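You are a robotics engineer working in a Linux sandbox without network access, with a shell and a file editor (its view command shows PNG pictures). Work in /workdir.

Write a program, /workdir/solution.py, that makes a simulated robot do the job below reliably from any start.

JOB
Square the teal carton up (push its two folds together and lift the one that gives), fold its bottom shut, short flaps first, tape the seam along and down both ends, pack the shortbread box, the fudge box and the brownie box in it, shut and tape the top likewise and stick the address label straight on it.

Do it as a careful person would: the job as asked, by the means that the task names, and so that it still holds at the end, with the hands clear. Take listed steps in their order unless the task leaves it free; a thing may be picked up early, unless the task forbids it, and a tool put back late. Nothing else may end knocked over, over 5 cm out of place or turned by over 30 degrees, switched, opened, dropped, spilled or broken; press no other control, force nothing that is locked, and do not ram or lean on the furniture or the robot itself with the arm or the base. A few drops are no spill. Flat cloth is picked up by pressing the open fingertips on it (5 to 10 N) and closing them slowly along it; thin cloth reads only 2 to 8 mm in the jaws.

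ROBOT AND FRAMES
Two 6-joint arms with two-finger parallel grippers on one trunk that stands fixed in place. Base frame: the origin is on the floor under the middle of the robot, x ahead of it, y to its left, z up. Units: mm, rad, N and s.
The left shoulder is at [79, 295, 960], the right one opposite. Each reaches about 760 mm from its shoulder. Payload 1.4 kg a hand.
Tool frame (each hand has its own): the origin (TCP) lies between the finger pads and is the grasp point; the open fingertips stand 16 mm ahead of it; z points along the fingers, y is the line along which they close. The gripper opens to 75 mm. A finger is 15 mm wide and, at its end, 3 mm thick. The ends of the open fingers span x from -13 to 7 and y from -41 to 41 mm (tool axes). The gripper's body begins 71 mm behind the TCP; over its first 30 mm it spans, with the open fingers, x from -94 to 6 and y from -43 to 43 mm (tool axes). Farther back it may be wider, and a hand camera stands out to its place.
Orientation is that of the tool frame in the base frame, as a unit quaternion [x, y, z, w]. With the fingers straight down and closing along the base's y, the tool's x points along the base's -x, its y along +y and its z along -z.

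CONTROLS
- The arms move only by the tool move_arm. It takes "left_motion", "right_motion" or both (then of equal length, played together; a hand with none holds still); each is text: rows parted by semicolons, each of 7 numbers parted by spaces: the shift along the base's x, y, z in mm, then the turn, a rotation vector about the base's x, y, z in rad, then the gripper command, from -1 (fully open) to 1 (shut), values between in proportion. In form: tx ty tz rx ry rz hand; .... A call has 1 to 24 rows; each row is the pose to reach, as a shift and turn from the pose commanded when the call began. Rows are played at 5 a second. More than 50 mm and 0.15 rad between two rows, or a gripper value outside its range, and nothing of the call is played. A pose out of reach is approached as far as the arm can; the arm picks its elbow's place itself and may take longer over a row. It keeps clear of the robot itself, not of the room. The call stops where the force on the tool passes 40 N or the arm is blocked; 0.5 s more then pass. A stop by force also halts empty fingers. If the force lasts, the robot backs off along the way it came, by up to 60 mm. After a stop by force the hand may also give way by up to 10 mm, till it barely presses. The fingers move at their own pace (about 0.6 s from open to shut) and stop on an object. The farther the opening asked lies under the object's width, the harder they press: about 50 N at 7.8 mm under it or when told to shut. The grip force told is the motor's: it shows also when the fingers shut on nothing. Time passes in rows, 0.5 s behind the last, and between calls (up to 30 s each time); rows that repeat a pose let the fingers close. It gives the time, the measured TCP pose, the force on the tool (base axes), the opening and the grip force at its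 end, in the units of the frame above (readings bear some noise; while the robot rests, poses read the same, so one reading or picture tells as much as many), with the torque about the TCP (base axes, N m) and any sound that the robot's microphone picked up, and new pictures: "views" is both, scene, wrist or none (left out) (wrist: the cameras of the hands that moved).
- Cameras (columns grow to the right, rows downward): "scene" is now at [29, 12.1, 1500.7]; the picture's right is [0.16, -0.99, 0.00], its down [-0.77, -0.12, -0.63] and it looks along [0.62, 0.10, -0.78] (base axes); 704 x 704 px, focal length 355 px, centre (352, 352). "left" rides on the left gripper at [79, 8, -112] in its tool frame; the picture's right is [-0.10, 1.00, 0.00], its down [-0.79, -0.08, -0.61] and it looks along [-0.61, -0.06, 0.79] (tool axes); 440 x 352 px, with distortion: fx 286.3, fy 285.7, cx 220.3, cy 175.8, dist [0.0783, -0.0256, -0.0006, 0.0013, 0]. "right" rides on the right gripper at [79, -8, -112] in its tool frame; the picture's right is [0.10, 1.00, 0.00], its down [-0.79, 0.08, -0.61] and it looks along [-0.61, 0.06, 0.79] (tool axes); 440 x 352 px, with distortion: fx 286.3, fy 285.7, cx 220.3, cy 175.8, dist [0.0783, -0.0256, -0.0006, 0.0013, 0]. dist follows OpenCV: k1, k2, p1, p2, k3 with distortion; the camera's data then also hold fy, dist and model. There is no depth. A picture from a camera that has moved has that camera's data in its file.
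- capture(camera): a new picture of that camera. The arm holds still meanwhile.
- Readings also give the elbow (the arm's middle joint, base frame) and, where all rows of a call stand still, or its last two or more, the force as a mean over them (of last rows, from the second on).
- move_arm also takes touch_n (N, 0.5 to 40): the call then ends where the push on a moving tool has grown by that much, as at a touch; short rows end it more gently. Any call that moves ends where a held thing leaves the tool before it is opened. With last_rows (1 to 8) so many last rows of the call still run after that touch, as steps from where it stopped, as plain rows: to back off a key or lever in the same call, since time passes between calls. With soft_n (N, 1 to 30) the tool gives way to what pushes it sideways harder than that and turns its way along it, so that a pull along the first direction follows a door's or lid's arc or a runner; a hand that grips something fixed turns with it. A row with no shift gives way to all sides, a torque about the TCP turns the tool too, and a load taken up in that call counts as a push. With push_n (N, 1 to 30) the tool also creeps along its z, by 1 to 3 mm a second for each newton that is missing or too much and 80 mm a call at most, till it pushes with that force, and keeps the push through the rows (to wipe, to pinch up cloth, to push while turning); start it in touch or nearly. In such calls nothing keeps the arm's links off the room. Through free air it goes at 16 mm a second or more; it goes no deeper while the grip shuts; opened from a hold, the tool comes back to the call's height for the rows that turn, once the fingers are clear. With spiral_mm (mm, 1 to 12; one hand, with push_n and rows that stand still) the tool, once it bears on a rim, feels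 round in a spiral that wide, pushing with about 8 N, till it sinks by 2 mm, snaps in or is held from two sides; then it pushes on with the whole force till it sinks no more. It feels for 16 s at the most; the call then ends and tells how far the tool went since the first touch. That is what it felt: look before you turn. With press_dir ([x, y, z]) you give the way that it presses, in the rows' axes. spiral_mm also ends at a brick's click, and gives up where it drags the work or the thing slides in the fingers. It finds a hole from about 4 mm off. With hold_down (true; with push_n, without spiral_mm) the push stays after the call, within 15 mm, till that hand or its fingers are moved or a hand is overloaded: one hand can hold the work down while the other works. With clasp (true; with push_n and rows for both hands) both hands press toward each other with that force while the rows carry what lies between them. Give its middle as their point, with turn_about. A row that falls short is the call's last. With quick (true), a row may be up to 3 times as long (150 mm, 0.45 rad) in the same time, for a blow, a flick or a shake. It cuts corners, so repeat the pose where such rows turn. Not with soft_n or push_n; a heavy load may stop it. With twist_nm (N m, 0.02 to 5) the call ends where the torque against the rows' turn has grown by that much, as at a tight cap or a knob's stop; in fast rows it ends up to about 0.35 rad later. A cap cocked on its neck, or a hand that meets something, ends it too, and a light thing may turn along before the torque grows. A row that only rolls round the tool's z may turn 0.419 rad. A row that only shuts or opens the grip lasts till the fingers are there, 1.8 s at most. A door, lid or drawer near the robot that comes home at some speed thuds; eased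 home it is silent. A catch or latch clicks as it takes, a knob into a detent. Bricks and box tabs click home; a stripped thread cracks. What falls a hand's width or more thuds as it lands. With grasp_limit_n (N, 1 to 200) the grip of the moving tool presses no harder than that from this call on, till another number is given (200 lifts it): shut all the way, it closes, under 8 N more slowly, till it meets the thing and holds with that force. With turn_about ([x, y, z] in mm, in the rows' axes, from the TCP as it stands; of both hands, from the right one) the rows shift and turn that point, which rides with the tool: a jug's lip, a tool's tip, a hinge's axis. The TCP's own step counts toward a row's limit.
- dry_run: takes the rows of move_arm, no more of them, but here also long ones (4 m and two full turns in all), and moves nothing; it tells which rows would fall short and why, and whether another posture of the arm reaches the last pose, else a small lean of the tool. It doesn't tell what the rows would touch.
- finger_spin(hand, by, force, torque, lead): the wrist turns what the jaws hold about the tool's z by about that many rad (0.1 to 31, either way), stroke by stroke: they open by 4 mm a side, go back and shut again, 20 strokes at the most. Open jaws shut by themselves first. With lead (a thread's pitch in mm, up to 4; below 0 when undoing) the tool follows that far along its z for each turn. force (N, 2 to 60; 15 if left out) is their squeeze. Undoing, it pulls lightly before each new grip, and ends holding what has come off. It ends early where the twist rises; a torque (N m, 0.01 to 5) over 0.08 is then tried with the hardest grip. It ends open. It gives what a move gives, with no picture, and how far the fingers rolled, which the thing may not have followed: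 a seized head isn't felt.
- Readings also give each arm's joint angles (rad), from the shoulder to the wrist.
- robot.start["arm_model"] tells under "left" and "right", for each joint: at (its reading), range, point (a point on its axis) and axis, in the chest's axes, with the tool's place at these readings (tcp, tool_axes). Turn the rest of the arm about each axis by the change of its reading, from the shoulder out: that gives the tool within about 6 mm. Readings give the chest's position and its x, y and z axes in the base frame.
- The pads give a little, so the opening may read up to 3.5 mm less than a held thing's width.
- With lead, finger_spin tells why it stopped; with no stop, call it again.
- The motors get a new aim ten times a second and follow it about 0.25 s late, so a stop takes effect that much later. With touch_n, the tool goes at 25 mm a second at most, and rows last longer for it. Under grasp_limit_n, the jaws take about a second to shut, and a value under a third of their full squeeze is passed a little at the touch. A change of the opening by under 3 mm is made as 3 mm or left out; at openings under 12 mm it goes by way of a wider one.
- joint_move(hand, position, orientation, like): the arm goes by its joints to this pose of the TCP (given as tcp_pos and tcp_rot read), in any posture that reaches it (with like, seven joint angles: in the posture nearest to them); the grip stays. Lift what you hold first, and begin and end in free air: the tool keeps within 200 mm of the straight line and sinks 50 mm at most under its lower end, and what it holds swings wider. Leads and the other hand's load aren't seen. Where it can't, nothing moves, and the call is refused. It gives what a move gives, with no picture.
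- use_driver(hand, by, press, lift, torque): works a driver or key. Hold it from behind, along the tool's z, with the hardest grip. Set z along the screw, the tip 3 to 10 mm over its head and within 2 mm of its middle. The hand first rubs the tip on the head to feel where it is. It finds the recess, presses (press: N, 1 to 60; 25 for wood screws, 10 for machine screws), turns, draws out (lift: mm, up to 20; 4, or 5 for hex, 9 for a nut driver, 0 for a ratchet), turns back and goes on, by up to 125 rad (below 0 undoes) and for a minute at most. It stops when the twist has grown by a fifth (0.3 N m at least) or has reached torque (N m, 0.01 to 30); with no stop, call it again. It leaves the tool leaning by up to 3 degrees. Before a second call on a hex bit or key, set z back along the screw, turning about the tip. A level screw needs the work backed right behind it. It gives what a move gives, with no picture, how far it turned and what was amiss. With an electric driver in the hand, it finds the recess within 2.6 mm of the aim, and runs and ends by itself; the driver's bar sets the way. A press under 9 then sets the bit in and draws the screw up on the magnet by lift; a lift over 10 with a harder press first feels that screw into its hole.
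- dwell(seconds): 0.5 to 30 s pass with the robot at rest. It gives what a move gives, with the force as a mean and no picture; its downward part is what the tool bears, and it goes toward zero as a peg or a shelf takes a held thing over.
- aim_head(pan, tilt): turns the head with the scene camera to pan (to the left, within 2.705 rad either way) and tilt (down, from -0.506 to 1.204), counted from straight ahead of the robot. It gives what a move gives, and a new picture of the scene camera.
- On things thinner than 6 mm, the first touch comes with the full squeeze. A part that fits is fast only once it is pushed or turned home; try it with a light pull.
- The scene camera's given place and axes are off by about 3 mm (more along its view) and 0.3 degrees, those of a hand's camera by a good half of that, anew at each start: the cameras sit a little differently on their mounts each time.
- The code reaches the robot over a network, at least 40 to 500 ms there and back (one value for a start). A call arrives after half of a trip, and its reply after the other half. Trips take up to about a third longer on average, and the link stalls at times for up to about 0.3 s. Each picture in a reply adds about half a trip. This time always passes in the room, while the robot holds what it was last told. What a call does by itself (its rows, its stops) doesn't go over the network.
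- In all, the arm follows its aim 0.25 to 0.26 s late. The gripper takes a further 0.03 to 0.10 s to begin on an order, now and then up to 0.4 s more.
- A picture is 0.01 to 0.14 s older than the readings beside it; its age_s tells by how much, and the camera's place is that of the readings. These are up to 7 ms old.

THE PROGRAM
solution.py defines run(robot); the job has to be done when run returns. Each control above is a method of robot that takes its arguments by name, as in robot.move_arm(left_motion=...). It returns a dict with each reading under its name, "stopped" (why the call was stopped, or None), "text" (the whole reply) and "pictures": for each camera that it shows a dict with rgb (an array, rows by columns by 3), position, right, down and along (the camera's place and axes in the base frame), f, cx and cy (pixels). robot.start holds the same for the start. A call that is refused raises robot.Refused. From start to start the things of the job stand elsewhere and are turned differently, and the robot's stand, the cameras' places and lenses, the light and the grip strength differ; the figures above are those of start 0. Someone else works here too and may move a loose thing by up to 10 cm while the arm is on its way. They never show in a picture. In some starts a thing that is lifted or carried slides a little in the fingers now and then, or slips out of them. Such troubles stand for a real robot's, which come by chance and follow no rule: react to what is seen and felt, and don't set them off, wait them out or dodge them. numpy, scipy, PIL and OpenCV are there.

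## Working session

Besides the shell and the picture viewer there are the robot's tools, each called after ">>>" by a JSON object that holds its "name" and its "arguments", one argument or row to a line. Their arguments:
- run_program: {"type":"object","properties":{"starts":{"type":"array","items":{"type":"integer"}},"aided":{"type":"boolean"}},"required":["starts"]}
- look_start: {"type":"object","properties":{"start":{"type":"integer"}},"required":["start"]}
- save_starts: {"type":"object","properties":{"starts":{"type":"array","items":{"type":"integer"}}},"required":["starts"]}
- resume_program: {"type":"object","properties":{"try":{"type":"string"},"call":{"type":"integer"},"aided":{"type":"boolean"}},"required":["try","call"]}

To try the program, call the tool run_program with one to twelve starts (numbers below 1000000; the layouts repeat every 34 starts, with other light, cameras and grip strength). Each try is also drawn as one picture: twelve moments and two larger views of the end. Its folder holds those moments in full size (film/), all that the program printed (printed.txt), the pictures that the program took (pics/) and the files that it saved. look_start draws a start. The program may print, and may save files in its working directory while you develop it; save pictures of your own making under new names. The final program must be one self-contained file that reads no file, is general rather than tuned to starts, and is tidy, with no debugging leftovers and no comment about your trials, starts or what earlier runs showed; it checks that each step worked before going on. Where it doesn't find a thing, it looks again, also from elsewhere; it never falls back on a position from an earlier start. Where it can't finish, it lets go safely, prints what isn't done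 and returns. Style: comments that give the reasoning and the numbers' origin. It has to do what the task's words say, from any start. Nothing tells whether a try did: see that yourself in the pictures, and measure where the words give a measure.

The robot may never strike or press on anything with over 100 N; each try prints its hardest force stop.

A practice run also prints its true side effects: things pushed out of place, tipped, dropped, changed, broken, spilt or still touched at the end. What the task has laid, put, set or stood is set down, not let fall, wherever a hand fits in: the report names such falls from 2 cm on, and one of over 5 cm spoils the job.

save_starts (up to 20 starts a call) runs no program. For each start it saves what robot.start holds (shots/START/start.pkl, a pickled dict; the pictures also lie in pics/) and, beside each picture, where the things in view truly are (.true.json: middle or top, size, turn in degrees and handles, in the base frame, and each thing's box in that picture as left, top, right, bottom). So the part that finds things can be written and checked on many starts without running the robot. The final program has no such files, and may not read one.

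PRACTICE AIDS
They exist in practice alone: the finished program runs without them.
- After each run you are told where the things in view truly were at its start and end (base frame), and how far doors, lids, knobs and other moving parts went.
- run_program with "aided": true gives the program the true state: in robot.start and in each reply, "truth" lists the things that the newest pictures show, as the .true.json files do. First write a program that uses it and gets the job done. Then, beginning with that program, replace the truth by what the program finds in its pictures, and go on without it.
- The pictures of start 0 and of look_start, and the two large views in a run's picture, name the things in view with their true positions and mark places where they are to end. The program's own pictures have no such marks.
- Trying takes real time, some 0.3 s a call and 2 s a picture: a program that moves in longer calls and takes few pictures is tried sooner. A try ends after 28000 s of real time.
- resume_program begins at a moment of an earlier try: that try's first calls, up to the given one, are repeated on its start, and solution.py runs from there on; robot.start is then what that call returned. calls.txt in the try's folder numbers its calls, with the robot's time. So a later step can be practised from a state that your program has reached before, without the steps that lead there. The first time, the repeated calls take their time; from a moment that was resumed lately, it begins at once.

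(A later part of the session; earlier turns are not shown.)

```bash
cd /workdir; cat v2/e_steps.py
```

```text
# ------------------------------------------------------------ squaring up

def flap_hand(c, dip, skew, side):
    """The right hand pointing along the back wall's bottom flap when that is raised by dip.

    Its camera is on the right, unless the carton is turned so far left that the wrist can't roll there.
    """
    along = c.R @ vec(0, np.cos(dip), -np.sin(dip))
    return axes(along * np.cos(skew) - c.R[:, 0] * np.sin(skew), x=c.R[:, 0] * side)


def lower_finger(p, R, width, force=ZERO):
    """The key that puts the tip of the lower finger at p."""
    return Key(p + R[:, 1] * np.sign(R[2, 1]) * width / 2, R, width, force)


PRY_X = -77.0  # along the back wall's flap, from its middle: here the front wall's flap lies flat beneath it, 5 mm lower
GRIP_X, GRIP_REACH = -10.0, 25.0


def crease(c, x=GRIP_X):
    return c.at(*(c.rise + (x, -RIM['long'], CARD / 2)))


def raised(c, dip):
    """Unit vectors out along the back wall's bottom flap, and off its outer face."""
    return c.R @ vec(0, -np.cos(dip), np.sin(dip)), c.R @ vec(0, np.sin(dip), np.cos(dip))


def flap_edge(c, angle, x=PRY_X):
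    out, off = raised(c, angle)
    return crease(c, x) + FLAP * out - CARD / 2 * off


def flap_key(c, dip, skew, side, x=GRIP_X, reach=GRIP_REACH, width=0.0):
    return Key(crease(c, x) + reach * raised(c, dip)[0], flap_hand(c, dip, skew, side), width)


def pick_flap_keys(c, v, side):
    """The left hand holds the flat carton down; the right lifts the upper flap's edge, bends it and takes it."""
    turn, dip, lift, x, y = v
    z = heading(turn, dip)
    hold = Key(c.at(x, y, CARD), axes(z, y=cross(Z, z)), 75)
    R = flap_hand(c, lift, 0, side)
    right = [lower_finger(flap_edge(c, 0) + 12 * c.R[:, 1] + 60 * Z, R, PRY_WIDTH)]
    right += [lower_finger(flap_edge(c, angle) + 5 * R[:, 2], R, PRY_WIDTH, 5 * Z + 2.5 * c.R[:, 1]) for angle in (0, rad(35))]
    right += [flap_key(c, angle, 0, side, PRY_X, 55).but(torque=-LONG_NM * c.R[:, 0]) for angle in (lift, rad(60))]
    right += [flap_key(c, lift, 0, side, PRY_X, reach, 44) for reach in (55, 84)]
    return {'left': [hold.but(60 * Z)] + [hold.but(force=-HOLD_N * Z - c.R[:, 1])] * 6, 'right': right}


def entry_keys(c, lift, skew, side):
    """The jaws slide over the raised flap, and close in as they near the table."""
    now = -c.flaps[BOTTOM, 'back']
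    way = (now, 92, 50), (now, 68, 50), (0.8 * now + 0.2 * lift, 48, 40), ((now + lift) / 2, GRIP_REACH, 22), (lift, GRIP_REACH, 0)
    return [flap_key(c, angle, skew, side, reach=reach, width=width).but(R=flap_hand(c, lift, skew, side)) for angle, reach, width in way]


RAISED, ENOUGH = rad(34), rad(22)  # how far the flap stays up after prying, and how far it has to for the jaws
HOLD_N = 13.0
PRY_WIDTH = 36.0
LONG_NM = 0.4


def swing_stages(c, v):
    """The carton as the left fold is pushed toward the right one and that rises."""
    shears = np.linspace(max(c.shear, rad(4)), rad(104), 11)
    parts = np.clip(shears / rad(80) - 0.3, 0, 1)
    shifts = np.outer(parts - parts[0], c.R @ vec(v[5], v[6], 0))
    return [c.but(x=c.x + x, y=c.y + y, shear=shear) for shear, (x, y, _) in zip(shears, shifts)]


def swing_keys(c, v, side):
    turn, dip0, dip1, lift, skew = v[:5]
    left, right = [], []
    for now in swing_stages(c, v):
        wall = c.R @ now.rise / SHORT
        push = (5 - 1.1 * now.shear) * cross(c.R[:, 1], wall)
        z = heading(turn, dip0 + (dip1 - dip0) * min(1, now.shear / rad(80)))
        left.append(Key(now.at(-LONG / 2, -20, 0) + 28 * wall - 5 * unit(push), axes(z, x=cross(z, Z)), 0, push))
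        key = flap_key(now, lift, skew, side)
        right.append(key.but(force=-push, torque=cross(left[-1].p - key.p, -push) / 1000))
    return {'left': left, 'right': right}


def overbend_stages(c):
    return [c.but(shear=s) for s in np.linspace(c.shear, rad(135), 4)]


def overbend_keys(c, lift, skew, side):
    keys = []
    for now in overbend_stages(c):
        key, force = flap_key(now, lift, skew, side), -5 * Z - c.R[:, 0] * (now.shear < rad(125))
        keys.append(key.but(force=force, torque=cross(now.at(-70, -RIM['long'], 0) - key.p, force) / 1000))
    return keys


def with_flap(c, dip):
    return c.but(flaps={**c.flaps, (BOTTOM, 'back'): -dip})


def camera_side(c):
    return 1 if inverse('right', crease(c), flap_hand(c, rad(55), 0, 1))[1] > 0.15 else -1


def plan_pry(c, things):
    def margins(v):
        keys = pick_flap_keys(c, v, camera_side(c))
        # Held far to the side of the wedge the carton would turn, held far behind it, tip up.
        return np.r_[rate(keys, things, table=False), 24 + v[3] / 3, 22 - v[4] / 2, 90 - 85 * v[2]]
    v, margin = best(margins, [*rad([-100, 46, 45]), 20, -10], [*rad([-115, 44, 35]), -30, -30], [*rad([-40, 85, 55]), 25, 20])
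    return pick_flap_keys(c, v, camera_side(c)), v[2], margin


def plan_swing(c, things):
    side = camera_side(c)

    def margins(v):
        stages = swing_stages(c, v)
        keys = {h: k[::2] for h, k in swing_keys(c, v, side).items()}
        bent = overbend_stages(stages[-1])
        walls = np.vstack([s.panels()[name].corners() for s in bent[1::2] for name in ('left', (TOP, 'left'), (BOTTOM, 'left'))])
        return np.r_[rate(keys, things, lambda i: [stages[2 * i].panels()[n] for n in ('left', (BOTTOM, 'left'), (BOTTOM, 'front'))], 35),
                     rate({'right': entry_keys(c, *v[3:5], side)[:1] + overbend_keys(stages[-1], *v[3:5], side)[1::2]}, things),
                     min(b.distance(walls).min() for b in things), v[5] - 25, 50 - abs(v[6]) / 2]
    swing, margin = best(margins, [*rad([-70, 70, 42, 35, 0]), 70, 0], [*rad([-100, 38, 28, 28, -30]), 0, 0], [*rad([-35, 85, 70, 50, 30]), 100, 40])
    return swing, side, margin


# ------------------------------------------------------------- standing up

def hanging(c, key):
    """Corners of a carton held by its flap, in the tool's axes."""
    return (np.vstack([b.corners() for b in c.blocks()]) - key.p) @ key.R


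def stand_keys(c, key, to, dip, skew, side):
    """Half a turn of the wrist swings the carton from lying to hanging by its flap, with that end up."""
    flap = with_flap(to, 0.7 * dip).panels()[BOTTOM, 'back']
    along = -flap.R[:, 1]
    R = axes(along * np.cos(skew) - to.R[:, 0] * np.sin(skew), x=to.R[:, 0] * side)
    end = Key(flap.at(0, GRIP_REACH - FLAP / 2, 0) + GRIP_X * to.R[:, 0], R)
    corners = np.vstack([hanging(with_flap(c, dip), key), hanging(with_flap(c, dip - rad(25)), key)])
    q0, q1 = solve('right', [key, end])[0]
    keys = [key.but(25 * Z)]
    for part in np.linspace(0, 1, 9):
        R = forward('right', q0 + (q1 - q0) * part)[1]
        p = key.p + (end.p - key.p) * part
        p[2] = TABLE + 20 - (corners @ R[2]).min()
        keys.append(Key(p, R, 0, Z))
    return keys + [end.but(force=-2 * Z)], corners


# ------------------------------------------------------------ turning over

CLASP = 6.0  # N; the carton weighs 1 N, and still swivels freely between two fingertips at this force
PIVOT = vec(0, 0, -50)  # where the short walls are clasped, from their middle in the carton's own axes


def clasp_key(c, hand, pivot, v):
    """A corner of the shut fingertips on the short wall on the hand's own side."""
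    turn, dip, roll = v[:3] if hand == 'left' else v[3:]
    inward = SIDE[hand] * c.R[:, 0]
    z = heading(azimuth(inward) + turn, dip)
    R = axes(z, y=cross(Z, z)) @ spin(2, roll)
    return Key(pivot - (LONG / 2 + CARD) * inward + R @ (np.clip(inward @ R * 3, -1, 1) * (7, 3, 0)), R, 0, CLASP * inward)


def lay_down_keys(c, to, v):
    """Lifted between two fingertips near its front wall, the carton tilts onto its back wall by its own weight.

    The edge on which it tilts is 180 mm from the fingertips, and hardly leaves the table. One that lies already is only moved.
    """
    start, end = [now.middle + now.R @ PIVOT for now in (c, to)]
    over = vec(*(end - 30 * cross(Z, to.R[:, 0]))[:2], TABLE + 196) if c.turns == 1 else end + 8 * Z
    stages = [(c.but(yaw=c.yaw + part * (to.yaw - c.yaw)), start + part * (over - start)) for part in np.linspace(0, 1, 5)] + [(to, end - 3 * Z)]
    paths = {}
    for hand in HANDS:
        keys = [clasp_key(now, hand, p, v).but(weight=0.5 * (0 < i < 5)) for i, (now, p) in enumerate(stages)]
        first, last = [[k.but(-gap * unit(k.force), force=ZERO) for gap in (25, 0)] for k in keys[::5]]
        paths[hand] = first + keys + last[::-1]
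    return paths


def plan_lay_down(c, to, things):
    # The ends of the carton sweep discs about the fingertips, which the hands keep off.
    def margins(_, v):
        keys = {h: [k[i] for i in (0, 2, 6, 7, 9)] for h, k in lay_down_keys(c, to, v).items()}
        middles = (keys['left'][i].p / 2 + keys['right'][i].p / 2 for i in range(5))
        swept = [[Block(m, spin(2, now.yaw), (LONG + 2 * CARD, 300, 300))] for m, now in zip(middles, (c, c, to, to, to))]
        # The fingers' ends slide on card; the back of one fingertip holds, from a slant of 35 degrees on.
        x, y, z = abs(vec([unit(k[1].force) @ k[1].R for k in keys.values()])).T
        return np.r_[rate(keys, things, swept.__getitem__, 30), 150 * x.min(), 2 * (np.degrees(np.arctan2(y, z)).min() - 33)]
    firsts = [[*left, -1.0, 0.45, 0.7] for left in ((0.45, 0.67, -1.27), (0, 0.8, -1.3), (-0.4, 0.7, 1.2), (0.8, 0.4, 0), (-0.5, 0.7, -1.8))]
    _, v, margin = best_of(margins, [(None, first, [-0.9, 0.2, -1.9, -1.4, 0.2, -1.8], [0.9, 1.1, 1.9, 0.3, 1.2, 1.8]) for first in firsts], 150)
    return lay_down_keys(c, to, v), margin


def upright_keys(c, to, name, v, side):
    """A lying carton is taken by its upper flap, turned just above the table and stood on it.

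    A level hand would have its wrist on the robot's plate, so it begins with a part of the turn.
    """
    aside, skew, begun = v
    grip = grip_key(c, name, c.flaps[name], 44, aside, skew, side)
    corners = np.vstack([b.corners() for b in c.blocks()]) - c.middle
    keys = []
    for part in np.linspace(begun, 1, 7):
        turn = from_vector(part * to_vector(to.R @ c.R.T))
        middle = vec(*(c.middle + part * (to.middle - c.middle))[:2], TABLE + 14 - (corners @ turn[2]).min())
        keys.append(Key(middle + turn @ (grip.p - c.middle), turn @ grip.R, weight=1.0, centre=(c.middle - grip.p) @ grip.R))
    first, last = grip.but(R=keys[0].R, width=50), keys[-1].but(-14 * Z, weight=0, width=30)
    entry = first.but(45 * c.panels()[name].R[:, 1] - 15 * grip.R[:, 2])
    return [entry, first, first.but(8 * Z, width=0)] + keys + [last.but(width=0, force=-1.5 * Z), last, last.but(70 * Z)]


def plan_upright(c, to, things):
    name = TOP, 'front'
    others = [[b for panel, b in now.panels().items() if panel != name] for now in (c, to)]

    def margins(way, v):
        keys = upright_keys(c, to, name, v, way[1])
        return np.r_[rate({way[0]: keys[:2] + keys[-2:]}, things, lambda i: others[i // 2], 30), rate({way[0]: keys[3:10:2]}, things),
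                     45 - 100 * v[2], body_gap(way[0], keys[1], c.panels()[name]) + 10]
    ranges = [([aside * s, -skew * s, 0.15], [-50, min(0, -1.1 * s), 0], [50, max(0, -1.1 * s), 0.24]) for s in (1, -1) for aside, skew in ((20, 0.6), (-40, 0.8))]
    (hand, side), v, margin = best_of(margins, [((h, s), *r) for h in HANDS for s in (1, -1) for r in ranges], 50)
    return hand, upright_keys(c, to, name, v, side), margin, v


# ---------------------------------------------------------------- folding

def long_walls(c):
    """Of a standing carton, the wall toward the robot and the one away from it."""
    return ('front', 'back') if c.turns == 1 else ('back', 'front')


def folded(c, walls, angle):
    return c.but(flaps={**c.flaps, **{(upper_end(c), wall): angle for wall in walls}})


def on_flap(c, wall, angle, reach, aside):
    """A point on the outer face of an upper flap that is folded by angle, and the face's normal."""
    flap = folded(c, [wall], angle).panels()[upper_end(c), wall]
    across = c.R[:, 0] if wall in ('front', 'back') else cross(Z, c.R[:, 0])
    return flap.at(0, reach - FLAP / 2, CARD / 2) + aside * across, flap.R[:, 2]


def grip_key(c, name, angle, reach, aside, skew, side):
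    """The fingers on both faces of a flap that is folded by angle, pointing at its crease."""
    flap = c.but(flaps={**c.flaps, name: angle}).panels()[name]
    across, along = flap.R[:, 0], flap.R[:, 1]
    R = axes(across * np.sin(skew) - along * np.cos(skew), x=across * side)
    return Key(flap.at(aside, reach - FLAP / 2, 0), R)


def body_gap(hand, key, flap):
    """How far the gripper's body keeps from the edge of the flap between its fingers."""
    return clearance(arm_balls(hand, solve(hand, [key])[0], vec([key.width])), [flap], 80)


def bend_keys(c, wall, v, side):
    """A flap is bent by turning the hand that grips it: that puts no sideways force on the light carton."""
    aside, skew, end = v
    name, short = (upper_end(c), wall), wall in HANDS
    keys = [grip_key(c, name, angle, 52, aside, skew, side) for angle in np.linspace(c.flaps[name], end, 6)]
    hinge = unit(cross(*[c.but(flaps={**c.flaps, name: a}).panels()[name].R[:, 1] for a in (0, 1)]))
    rest = grip_key(c, name, 0.58 * end, 52, aside, skew, side)
    # Enough weight is put on the wall below for the crease's torque not to tip the carton.
    down, wall_top = -(2.5 if short else 5) * Z, c.panels()[wall].middle
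    torque = (SHORT_NM if short else LONG_NM) * hinge
    return ([keys[0].but(-55 * keys[0].R[:, 2], width=40), keys[0].but(width=40), keys[0]]
            + [k.but(force=down, torque=torque + (not short) * cross(wall_top - k.p, down) / 1000) for k in keys[1:]]
            + [rest, rest.but(width=30), rest.but(-55 * rest.R[:, 2], width=30)])


def plan_bend(c, wall, things, rounds=80):
    others = [b for name, b in c.panels().items() if name != (upper_end(c), wall)]
    if wall in HANDS:
        ranges = [([-30 * skew, skew, rad(48)], [-30, -0.9, rad(42)], [30, 0.9, rad(60)]) for skew in (-0.6, 0, 0.6)]
    else:  # a long flap is taken by a corner, so far askew that the gripper's body passes beyond the other one's end
        ranges = [([84 * s, -1.2 * s, rad(75)], [84 * s, min(-1.14 * s, -1.5 * s), rad(74)], [84 * s, max(-1.14 * s, -1.5 * s), rad(76)]) for s in (1, -1)]

    def margins(way, v):
        keys = bend_keys(c, wall, v, way[1])
        return np.r_[rate({way[0]: [keys[i] for i in (0, 1, 5, 6, 7)]}, things, lambda i: others, 30), (v[2] - rad(25)) * 80]
    (hand, side), v, margin = best_of(margins, [((h, s), *r) for h in HANDS for s in (1, -1) for r in ranges], rounds)
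    return hand, side, margin, v


SHORT_NM = 0.25
LEVER = 55.0
OVERBENT = rad(142)  # a flap springs back to 0.6 of the angle at which it was held


def short_key(c, hand, angle, push, v, lever=LEVER):
    """A fingertip on the short flap on the hand's own side."""
    turn0, turn1, dip0, dip1, roll, aside = v[:6] if hand == 'left' else v[6:]
    inward, part = SIDE[hand] * c.R[:, 0], np.clip((angle - rad(30)) / (OVERBENT - rad(30)), 0, 1)
    p, normal = on_flap(c, hand, angle, lever, aside)
    z = heading(azimuth(inward) + SIDE[hand] * (turn0 + (turn1 - turn0) * part), dip0 + (dip1 - dip0) * part)
    R = axes(z, x=-inward) @ spin(2, SIDE[hand] * roll)
    # The flap trails the aim, and a push that leans toward the crease would slide the tip there.
    way = -on_flap(c, hand, angle - rad(18), lever, aside)[1]
    # In a carton that has sprung out of square the flaps would land on the long walls' rims: they are steered between them.
    steer = np.clip((np.pi / 2 - c.shear) / rad(10), 0, 0.55) * np.interp(angle, rad([50, 75, 115, 135]), (0, 1, 1, 0))
    return Key(p + R @ (np.clip(normal @ R * 3, -1, 1) * (7, 3, 0)), R, 0, push * (way + steer * cross(Z, inward)))


def short_state(c, hand, tip):
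    """How far a short flap is folded if this fingertip lies on it, and how far from the crease that is."""
    inward = SIDE[hand] * c.R[:, 0]
    offset = tip - c.middle + (LONG + CARD) / 2 * inward - RIM['short'] * Z
    return np.arctan2(offset @ inward, offset[2]) + 5 / LEVER, np.hypot(offset @ inward, offset[2])


def plan_short(c, things, rounds=300):
    """Both short flaps are pushed in at once, so that the light carton stays where it is."""
    fixed = [b for name, b in c.panels().items() if name in HANDS or name in ((upper_end(c), 'front'), (upper_end(c), 'back'))]

    def margins(v):
        keys = {h: [short_key(c, h, a, SHORT_NM * 1000 / LEVER, v) for a in (rad(30), rad(70), rad(105), OVERBENT)] for h in HANDS}
        return np.r_[rate(keys, things, lambda i: fixed, 15), [10 + 100 * solve(h, [short_key(c, h, 0, 0, v)])[2][0] for h in HANDS]]
    # The first guesses come from a long search for cartons at the station.
    first = [-0.1, -0.1, 0.61, 1.19, 1.6, 10, 1.19, 0.7, 0.61, 1.12, -0.5, 7] if c.turns == 1 else [-0.1, -0.5, 0.61, 1.15, 1.64, 10, 1, 0.57, 0.93, 1.08, -0.5, 10]
    return best(margins, first, [-0.5, -0.6, rad(35), rad(62), -0.6, -30] * 2, [1.3, 1.5, rad(70), rad(88), 1.7, 15] * 2, rounds)


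def drag_keys(c, to, wall, v, side):
    """A standing carton is drawn to another place by one of its upper flaps."""
    name = upper_end(c), wall
    stages = [c.but(yaw=c.yaw + (to.yaw - c.yaw) * part).moved_to(c.middle + (to.middle - c.middle) * part) for part in np.linspace(0, 1, 5)]
    keys = [grip_key(now, name, c.flaps[name], 40, *v, side) for now in stages]
    first, last = keys[0].but(width=40), keys[-1].but(width=30)
    return [first.but(-65 * first.R[:, 2]), first, keys[0]] + [k.but(5 * Z) for k in keys] + [keys[-1], last, last.but(-65 * last.R[:, 2])], stages


def plan_drag(c, to, things, rounds=40):
    def margins(way, v):
        hand, wall, side = way
        keys, stages = drag_keys(c, to, wall, v, side)
        others = [[b for name, b in now.panels().items() if name != (upper_end(c), wall)] for now in stages[::4]]
        return rate({hand: [keys[i] for i in (0, 1, -2, -1)]}, things, lambda i: others[i // 2], 30)
    ways = [(h, w, s) for h in HANDS for w in WALLS for s in (1, -1) if abs(c.flaps[upper_end(c), w]) < rad(50)]
    (hand, wall, side), v, margin = best_of(margins, [(way, [0, 0], [-25, -0.7], [25, 0.7]) for way in ways], rounds)
    return hand, drag_keys(c, to, wall, v, side)[0], margin, v
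```

```bash
cd /workdir; cat v2/c_things.py v2/i_run.py; cat v2/z_dev.py
```

```text
# ------------------------------------------------------------------ things

LONG, SHORT, CARD, FLAP = 210.0, 150.0, 3.5, 76.0  # the carton's inside, its card and its flaps
RIM = {'long': 50.5, 'short': 47.0}  # the flaps' creases, from the middle of the walls
WALLS = ('front', 'left', 'back', 'right')
BOTTOM, TOP = -1, 1
BOXES = {'shortbread box': (120, 50, 38), 'fudge box': (90, 48, 32), 'brownie box': (75, 52, 36)}
GUN_WEIGHT, GUN_CENTRE = 4.6, vec(-135, 45, 0)


class Carton:
    """The carton as twelve panels.

    Its own axes are x along the front wall, y toward its top and z toward the back wall; the origin
    is the middle of the front wall's inner face. shear is the angle between front and left wall (near
    zero when flat), flaps[end, wall] how far a flap is folded in. It rests on the table after so many
    quarter turns about x: lying, bottom up, lying on its back wall, upright.
    """

    def __init__(self, x, y, yaw, turns=0, shear=rad(2), flaps=None):
        self.x, self.y, self.yaw, self.turns, self.shear = x, y, yaw, turns, shear
        self.flaps = dict(flaps or {(end, wall): 0.0 for end in (BOTTOM, TOP) for wall in WALLS})

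    def but(self, **changes):
        return Carton(**{**vars(self), **changes})

    @property
    def R(self):
        return spin(2, self.yaw) @ spin(0, -self.turns * np.pi / 2)

    @property
    def origin(self):
        height = (CARD, RIM['long'] + FLAP, CARD + SHORT * np.sin(self.shear), RIM['long'] + CARD / 2)[self.turns]
        return vec(self.x, self.y, TABLE + height)

    @property
    def rise(self):
        """From the front wall to the back wall, in the carton's own axes."""
        return SHORT * vec(np.cos(self.shear), 0, np.sin(self.shear))

    @property
    def middle(self):
        return self.at(*self.rise / 2)

    def at(self, *local):
        return self.origin + self.R @ vec(local)

    def moved_to(self, middle):
        x, y = vec(self.x, self.y) + middle[:2] - self.middle[:2]
        return self.but(x=x, y=y)

    def own_panels(self):
        up = self.rise / SHORT
        side = cross(up, Y)
        walls = {'front': (ZERO, -Z), 'back': (self.rise, Z),
                 'left': (self.rise / 2 - LONG / 2 * X, side), 'right': (self.rise / 2 + LONG / 2 * X, -side)}
        panels = {}
        for wall, (inner, out) in walls.items():
            width, rim = (LONG, RIM['long']) if wall in ('front', 'back') else (SHORT, RIM['short'])
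            middle = inner + out * CARD / 2
            panels[wall] = Block(middle, axes(out, y=Y), (width + CARD, 2 * rim, CARD))
            for end in (BOTTOM, TOP):
                c, s = np.cos(self.flaps[end, wall]), np.sin(self.flaps[end, wall])
                along = end * c * Y - s * out
                R = axes(c * out + end * s * Y, y=along)
                panels[end, wall] = Block(middle + end * rim * Y + along * FLAP / 2, R, (width - 6, FLAP, CARD))
        return panels

    def panels(self):
        origin, R = self.origin, self.R
        return {name: b.placed(origin, R) for name, b in self.own_panels().items()}

    def blocks(self):
        return list(self.panels().values())

    def body(self):
        """The walls and what they enclose, as one block."""
        return Block(self.middle, self.R, (LONG + 2 * CARD, 2 * RIM['long'] + CARD, SHORT + 2 * CARD))

    def gap(self, block):
        """How far the walls keep from a block that stands on the table."""
        body = self.body()
        points = vec([body.at(*body.size * (x, y, z)) for x in np.linspace(-0.5, 0.5, 9) for y in (-0.5, 0, 0.5) for z in (-0.5, 0, 0.5)])
        return block.distance(points * (1, 1, 0) + TABLE * Z).min()


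def upper_end(c):
    return BOTTOM if c.turns == 1 else TOP


def flat_at(x, y, yaw):
    return Carton(0, 0, yaw).moved_to(vec(x, y))


def box_at(name, x, y, yaw):
    return Block((x, y, TABLE + BOXES[name][2] / 2), spin(2, yaw), BOXES[name])


# The gun's own axes: x from handle to nose, y toward the side with the roll, z off the table
# when it lies there; the origin is the middle of its roller.
HANDLE = Block((-235, 29, 0), np.eye(3), (120, 22, 32))
GUN = [HANDLE, Block((-113, 58, 0), np.eye(3), (104, 104, 58)), Block((-30, 16, 0), np.eye(3), (84, 56, 58))]


def gun_at(x, y, yaw):
    """The roller and axes of the gun lying with its centre of gravity at x, y."""
    return vec(x, y, TABLE + 29) - spin(2, yaw) @ GUN_CENTRE, spin(2, yaw)


def label_at(x, y, yaw):
    """The label on its feeder, whose edge it overhangs by 20 mm toward -x."""
    return Block((x, y, TABLE + 75), spin(2, yaw), (90, 56, 0.3))


def tray_at(x, y, yaw, height=16):
    """The wooden tray of another job, to the left."""
    return Block((x, y, TABLE + height / 2), spin(2, yaw), (260, 190, height))


def solid(name, place):
    """The blocks that a thing at its place takes up."""
    if name in BOXES:
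        return [box_at(name, *place)]
    if name == 'tape gun':
        return [block.placed(*gun_at(*place)) for block in GUN]
    if name == 'label':
        label = label_at(*place)
        return [Block(label.at(38, 0, -37.5), label.R, (118, 120, 75)), label]
    return [tray_at(*place, 105)]  # with the biscuits that stand on it


DEPTH = 400.0  # of the free part of the table; behind it the leaflets lean back


def leaflets(edge):
    return Block((edge + DEPTH + 60, 0, TABLE + 130), spin(1, rad(23)), (10, 2000, 290))


def run(robot):
    job = Job(robot)
    steps = job.steps()
    try:
        while steps:
            steps[0][1]()
            del steps[0]
        print('done')
    except Exception as trouble:  # whatever went wrong, the hands have to let go
        print('stopped: %s\nnot done: %s' % (trouble, ', '.join(name for name, _ in steps)))
        for safe_end in (job.let_go, job.park):
            with suppress(Exception):
                safe_end()

import pickle,traceback,builtins
np.set_printoptions(precision=2,suppress=True,linewidth=170)
I=lambda v: ','.join('%d'%round(x) for x in np.ravel(v))
MARK=None; UPTO=99
LOGF=open('log.txt','a'); JOB=[None]; LOOKED=[]; TRUTH={}
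def log(*a): builtins.print('%d'%JOB[0].arms.robot.n,*a,file=LOGF,flush=True)
class Count:
    def __init__(s,r,n=0): s.r=r; s.n=n; s.start=r.start; s.Refused=r.Refused
    def __getattr__(s,k):
        def f(**kw):
            s.n+=1; r=getattr(s.r,k)(**kw); h=[l for l in r['text'].splitlines() if l.startswith('heard')]
            if h and 'rip' not in h[0] or r.get('stopped'): log('   !',r.get('stopped'),*h)
            for l in r['text'].splitlines():
                if 'leant' in l or 'out of reach' in l: log('   !',l[:150])
            if r.get('truth') is not None and k=='capture': TRUTH.clear(); TRUTH.update({t['name']:t for t in r['truth']})
            return r
        return f
CLS={'Key':Key,'Block':Block,'Carton':Carton}
def pack(o):
    if isinstance(o,dict): return {k:pack(v) for k,v in o.items()}
    if isinstance(o,list): return [pack(v) for v in o]
    if type(o).__name__ in CLS: return ('@',type(o).__name__,vars(o))
    return o
def unpack(o):
    if isinstance(o,dict): return {k:unpack(v) for k,v in o.items()}
    if isinstance(o,list): return [unpack(v) for v in o]
    if isinstance(o,tuple) and len(o)==3 and isinstance(o[0],str) and o[0]=='@': x=object.__new__(CLS[o[1]]); x.__dict__.update(o[2]); return x
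    return o
def state(job):
    return pack({'arms':{k:v for k,v in vars(job.arms).items() if k not in('robot','reading')},'job':{k:v for k,v in vars(job).items() if k not in('arms','eyes')},'error':job.eyes.error,'reading':{k:v for k,v in job.arms.reading.items() if k.startswith(('left_','right_'))}})
OPP={'front':'back','back':'front','left':'right','right':'left'}
def true_carton(T,c0):
    out=[]
    for swap in (0,1):
        c=c0.but(); P={}; name=lambda w: OPP[w] if swap else w
        for n,t in T.items():
            w=n.split()
            if not n.startswith('teal carton') or 'centre' not in t: continue
            if n.endswith('flap'): k=(TOP if w[3]=='top' else BOTTOM),name(w[2]); c.flaps[k]=rad(t['now']); P[k]=t['centre']
            elif n.endswith('wall'): c.shear=rad(180-t['now'] if w[2]=='back' else t['now']); P[name(w[2])]=t['centre']
            elif n=='teal carton': P[name('front')]=t['centre']
        def res(v):
            B=c.but(x=v[0],y=v[1],yaw=v[2]).panels()
            return np.r_[np.ravel([B[k].middle[:2]-p[:2] for k,p in P.items()]),0.01*(v[0]-c0.x),0.01*(v[1]-c0.y),3*(v[2]-c0.yaw)]
        r=least_squares(res,[c.x,c.y,c.yaw]); out.append((r.cost+50*abs(r.x[2]-c0.yaw),c.but(x=r.x[0],y=r.x[1],yaw=r.x[2])))
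    return min(out,key=lambda o:o[0])[1]
def true_pose(T,c0):
    c=Carton(0,0,0,0,np.pi/2); P={}
    for n,t in T.items():
        w=n.split()
        if not n.startswith('teal carton') or 'centre' not in t: continue
        if n.endswith('flap'): k=(TOP if w[3]=='top' else BOTTOM),OPP[w[2]]; c.flaps[k]=rad(t['now']); P[k]=t['centre']
        elif n.endswith('wall'): P[OPP[w[2]]]=t['centre']
        elif n=='teal carton': P['back']=t['centre']
    if len(P)<3: return None
    B=c.own_panels(); a=vec([B[k].middle-c.rise/2 for k in P]); b=vec(list(P.values()))
    r,e=Rotation.align_vectors(b-b.mean(0),a-a.mean(0)); R=r.as_matrix()
    return b.mean(0)-R@a.mean(0),R,'%d/%.0f'%(len(P),e)
def tell(c):
    e=upper_end(c); return '%s y%.0f t%d s%.0f f%s'%(I(c.middle[:2]),np.degrees(c.yaw),c.turns,np.degrees(c.shear),I(np.degrees([c.flaps[e if c.turns%2 else BOTTOM,w] for w in WALLS])))
def true_place(name):
    T=TRUTH
    if name in BOXES and name in T: return I([*T[name]['centre'],T[name]['yaw'],T[name].get('tilt',0)])
    if name=='label' and 'address label' in T: t=T['address label']; return I([*t['centre'],t['yaw']+90])
    if name=='tape gun' and 'red tape gun' in T: t=T['red tape gun']; return I([*(vec(t['centre'])+spin(2,rad(t['yaw']))@(GUN_CENTRE-vec(-141,46,0))),t['yaw']])
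def wrapf(owner,name,after=None,before=None):
    f=getattr(owner,name) if owner else globals()[name]
    def g(*a,**k):
        if before: before(*a,**k)
        r=f(*a,**k)
        if after: after(r,*a,**k)
        return r
    setattr(owner,name,g) if owner else globals().__setitem__(name,g)
def looked(v,eyes,cam='scene'):
    LOOKED.append(dict(n=eyes.arms.robot.n,cam=cam,truth=dict(TRUTH),state=pickle.dumps(state(JOB[0])),pic={k:(cv2.imencode('.png',np.asarray(x))[1] if k=='rgb' else x) for k,x in eyes.arms.reading['pictures'][cam].items()}))
    pickle.dump(LOOKED[-1],open('look_%04d.pkl'%LOOKED[-1]['n'],'wb')); LOOKED.clear()
wrapf(Eyes,'look',looked)
wrapf(Eyes,'calibrate',lambda r,e,*a: log('calib',tell(r[0]),'true',tell(true_carton(TRUTH,r[0])),I(100*r[1]),e.error['scene'][:3].round(1),*[np.degrees(e.arms.zero[h]).round(1) for h in HANDS]))
wrapf(None,'fit_carton',lambda r,v,c,span,turn: log('  carton',span,'%.2f'%r[1],tell(r[0]),'true',tell(true_carton(TRUTH,r[0]))))
wrapf(None,'fit',lambda r,v,m,around,span,turn: span in(20,30,40) and log('  fit',v.camera,span,I([*r[0][:2],np.degrees(r[0][2])]),'%.2f %.2f'%(r[1],v.coverage(m(*r[0])))))
placed=lambda name: name in JOB[0].places and I([*JOB[0].places[name][:2],np.degrees(JOB[0].places[name][2])])
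wrapf(Job,'locate',lambda r,j,name: log('locate',name,placed(name),'true',true_place(name)))
wrapf(Job,'look_again',lambda r,j,h,name,*a: log('again',h,name,placed(name),'true',true_place(name)))
wrapf(Job,'hold',before=lambda j,h,w,what: log('  hold',what,j.arms.opening(h)))
wrapf(Job,'see_label',lambda r,j: log('label',I([*r.middle[:2],np.degrees(azimuth(r.R[:,0]))]),'carton',tell(j.c),'true',true_place('label')))
wrapf(None,'taped',lambda r,v,c: log('taped',r,*[I([100*v.amount('teal',[lid(c)+tape_axes(c)@vec(x+dx,y,0) for dx in (-15,0,15) for y in ys]) for ys in ((-8,0,8),(-52,-44,44,52))]) for x in (-80,0,80)]))
wrapf(None,'stands_up',lambda r,v,c: log('  stands %.2f'%r))
wrapf(Job,'run_tape',lambda r,j: log('strip good',r))
wrapf(Roller,'go',lambda r,s,x,z,p,*a,**k: log('  roll %d,%d,%d'%(x,z,np.degrees(p)),I(s.place()),*[l[6:] for l in s.arms.reading['text'].splitlines() if l.startswith('heard')]))
for nm in 'slide_flat draw_nearer relay pry_flap swing lay_down stand_upright stand centre bend fold_short pivot_gun take_gun put_back shut_long run_tape pack_box take_label let_go'.split():
    if hasattr(Job,nm): wrapf(Job,nm,before=lambda j,*a,nm=nm: log(nm.upper(),*[x for x in a if isinstance(x,str)]))
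for nm,pick in dict(plan_pry=lambda r:I(r[2]),plan_swing=lambda r:(I(np.degrees(r[0][:5])),I(r[2])),plan_pivot=lambda r:I(r[1]),plan_bend=lambda r:(r[0],I(r[2])),plan_short=lambda r:I(r[1]),plan_lay_down=lambda r:I(r[1]),plan_upright=lambda r:(r[0],I(r[2]),r[3]),plan_steady=lambda r:I(r[1]),plan_rake=lambda r:(r[0],r[1],I(r[2])),plan_pack=lambda r:(r[0],I(r[2])),plan_label=lambda r:(r[0],I(r[2])),plan_relay=lambda r:r and (int(r[0]),r[1],r[2],r[3].round(2).tolist(),I(r[4].middle))).items():
    wrapf(None,nm,lambda r,*a,nm=nm,pick=pick,**k: log('  ',nm,pick(r)))
VERB=[0]
wrapf(Job,'run_tape',before=lambda j: log('  seam tip',I(j.arms.pose('left')[0]-j.arms.goal['left'].p),j.arms.opening('left'),j.arms.goal['left'].width))
def moved(r,arms,*a,**k):
    if VERB[0]:
        for h in HANDS:
            if h in k: g=arms.goal[h]; p,R=arms.pose(h); log('     ',h,'goal',I(g.p),'miss',I(p-g.p),I(np.degrees(to_vector(R@g.R.T))),'F',I(g.force),'w',arms.opening(h))
        if VERB[0]>1:
            JOB[0].eyes.look(); P=true_pose(TRUTH,JOB[0].c)
            log('        true',P and (I(P[0]),'yaw %d roll %d turn %d'%tuple(np.degrees([azimuth(P[1][:,0]),np.arcsin(P[1][2,0]),np.arctan2(-P[1][2,1],P[1][2,2])])),P[2],[I((arms.pose(h)[0]-P[0])@P[1]) for h in HANDS]))
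wrapf(Arms,'move',moved)
wrapf(Job,'see_tumbled',lambda r,j,*a: log('tumbled',tell(j.c)))
wrapf(Job,'draw_nearer',lambda *a:VERB.__setitem__(0,0),lambda *a:VERB.__setitem__(0,1))
wrapf(Job,'stand_upright',lambda *a:VERB.__setitem__(0,0),lambda *a:VERB.__setitem__(0,2))
wrapf(Job,'lay_down',lambda *a:VERB.__setitem__(0,0),lambda *a:VERB.__setitem__(0,2))
wrapf(Job,'let_go',before=lambda *a:VERB.__setitem__(0,0))
wrapf(None,'short_state',lambda r,c,h,tip: log('     ',h[0],I([np.degrees(r[0]),r[1]]),I(JOB[0].arms.goal[h].force)))
def print(*a,**k):
    builtins.print(*a,**k)
    if JOB[0]: log('PRINT',*a)
def run(robot):
    first=0
    if MARK is None: job=Job(Count(robot))
    else:
        n,first,st=pickle.loads(MARK); st=unpack(st); r=Count(robot,n); r.start={**st['reading'],**robot.start}
        job=Job(r); job.arms.__dict__.update(st['arms']); job.__dict__.update(st['job']); job.eyes.error=st['error']
    JOB[0]=job; done=[]
    try:
        if 'prelude' in globals(): prelude(job)
        for i,(name,step) in enumerate(job.steps()):
            if first<=i<UPTO:
                log('=====',i,name,job.arms.reading.get('clock')); step(); done.append('%d:%d'%(i+1,job.arms.robot.n))
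                pickle.dump((job.arms.robot.n,i+1,state(job)),open('mark_%d.pkl'%(i+1),'wb'))
    except Exception as e:
        print('TROUBLE',repr(e),[(f.name,f.lineno) for f in traceback.extract_tb(e.__traceback__) if f.name not in('g','<lambda>','run','attempt')])
    print(*done)
    job.arms.robot.aim_head(pan=0,tilt=-0.5)
```

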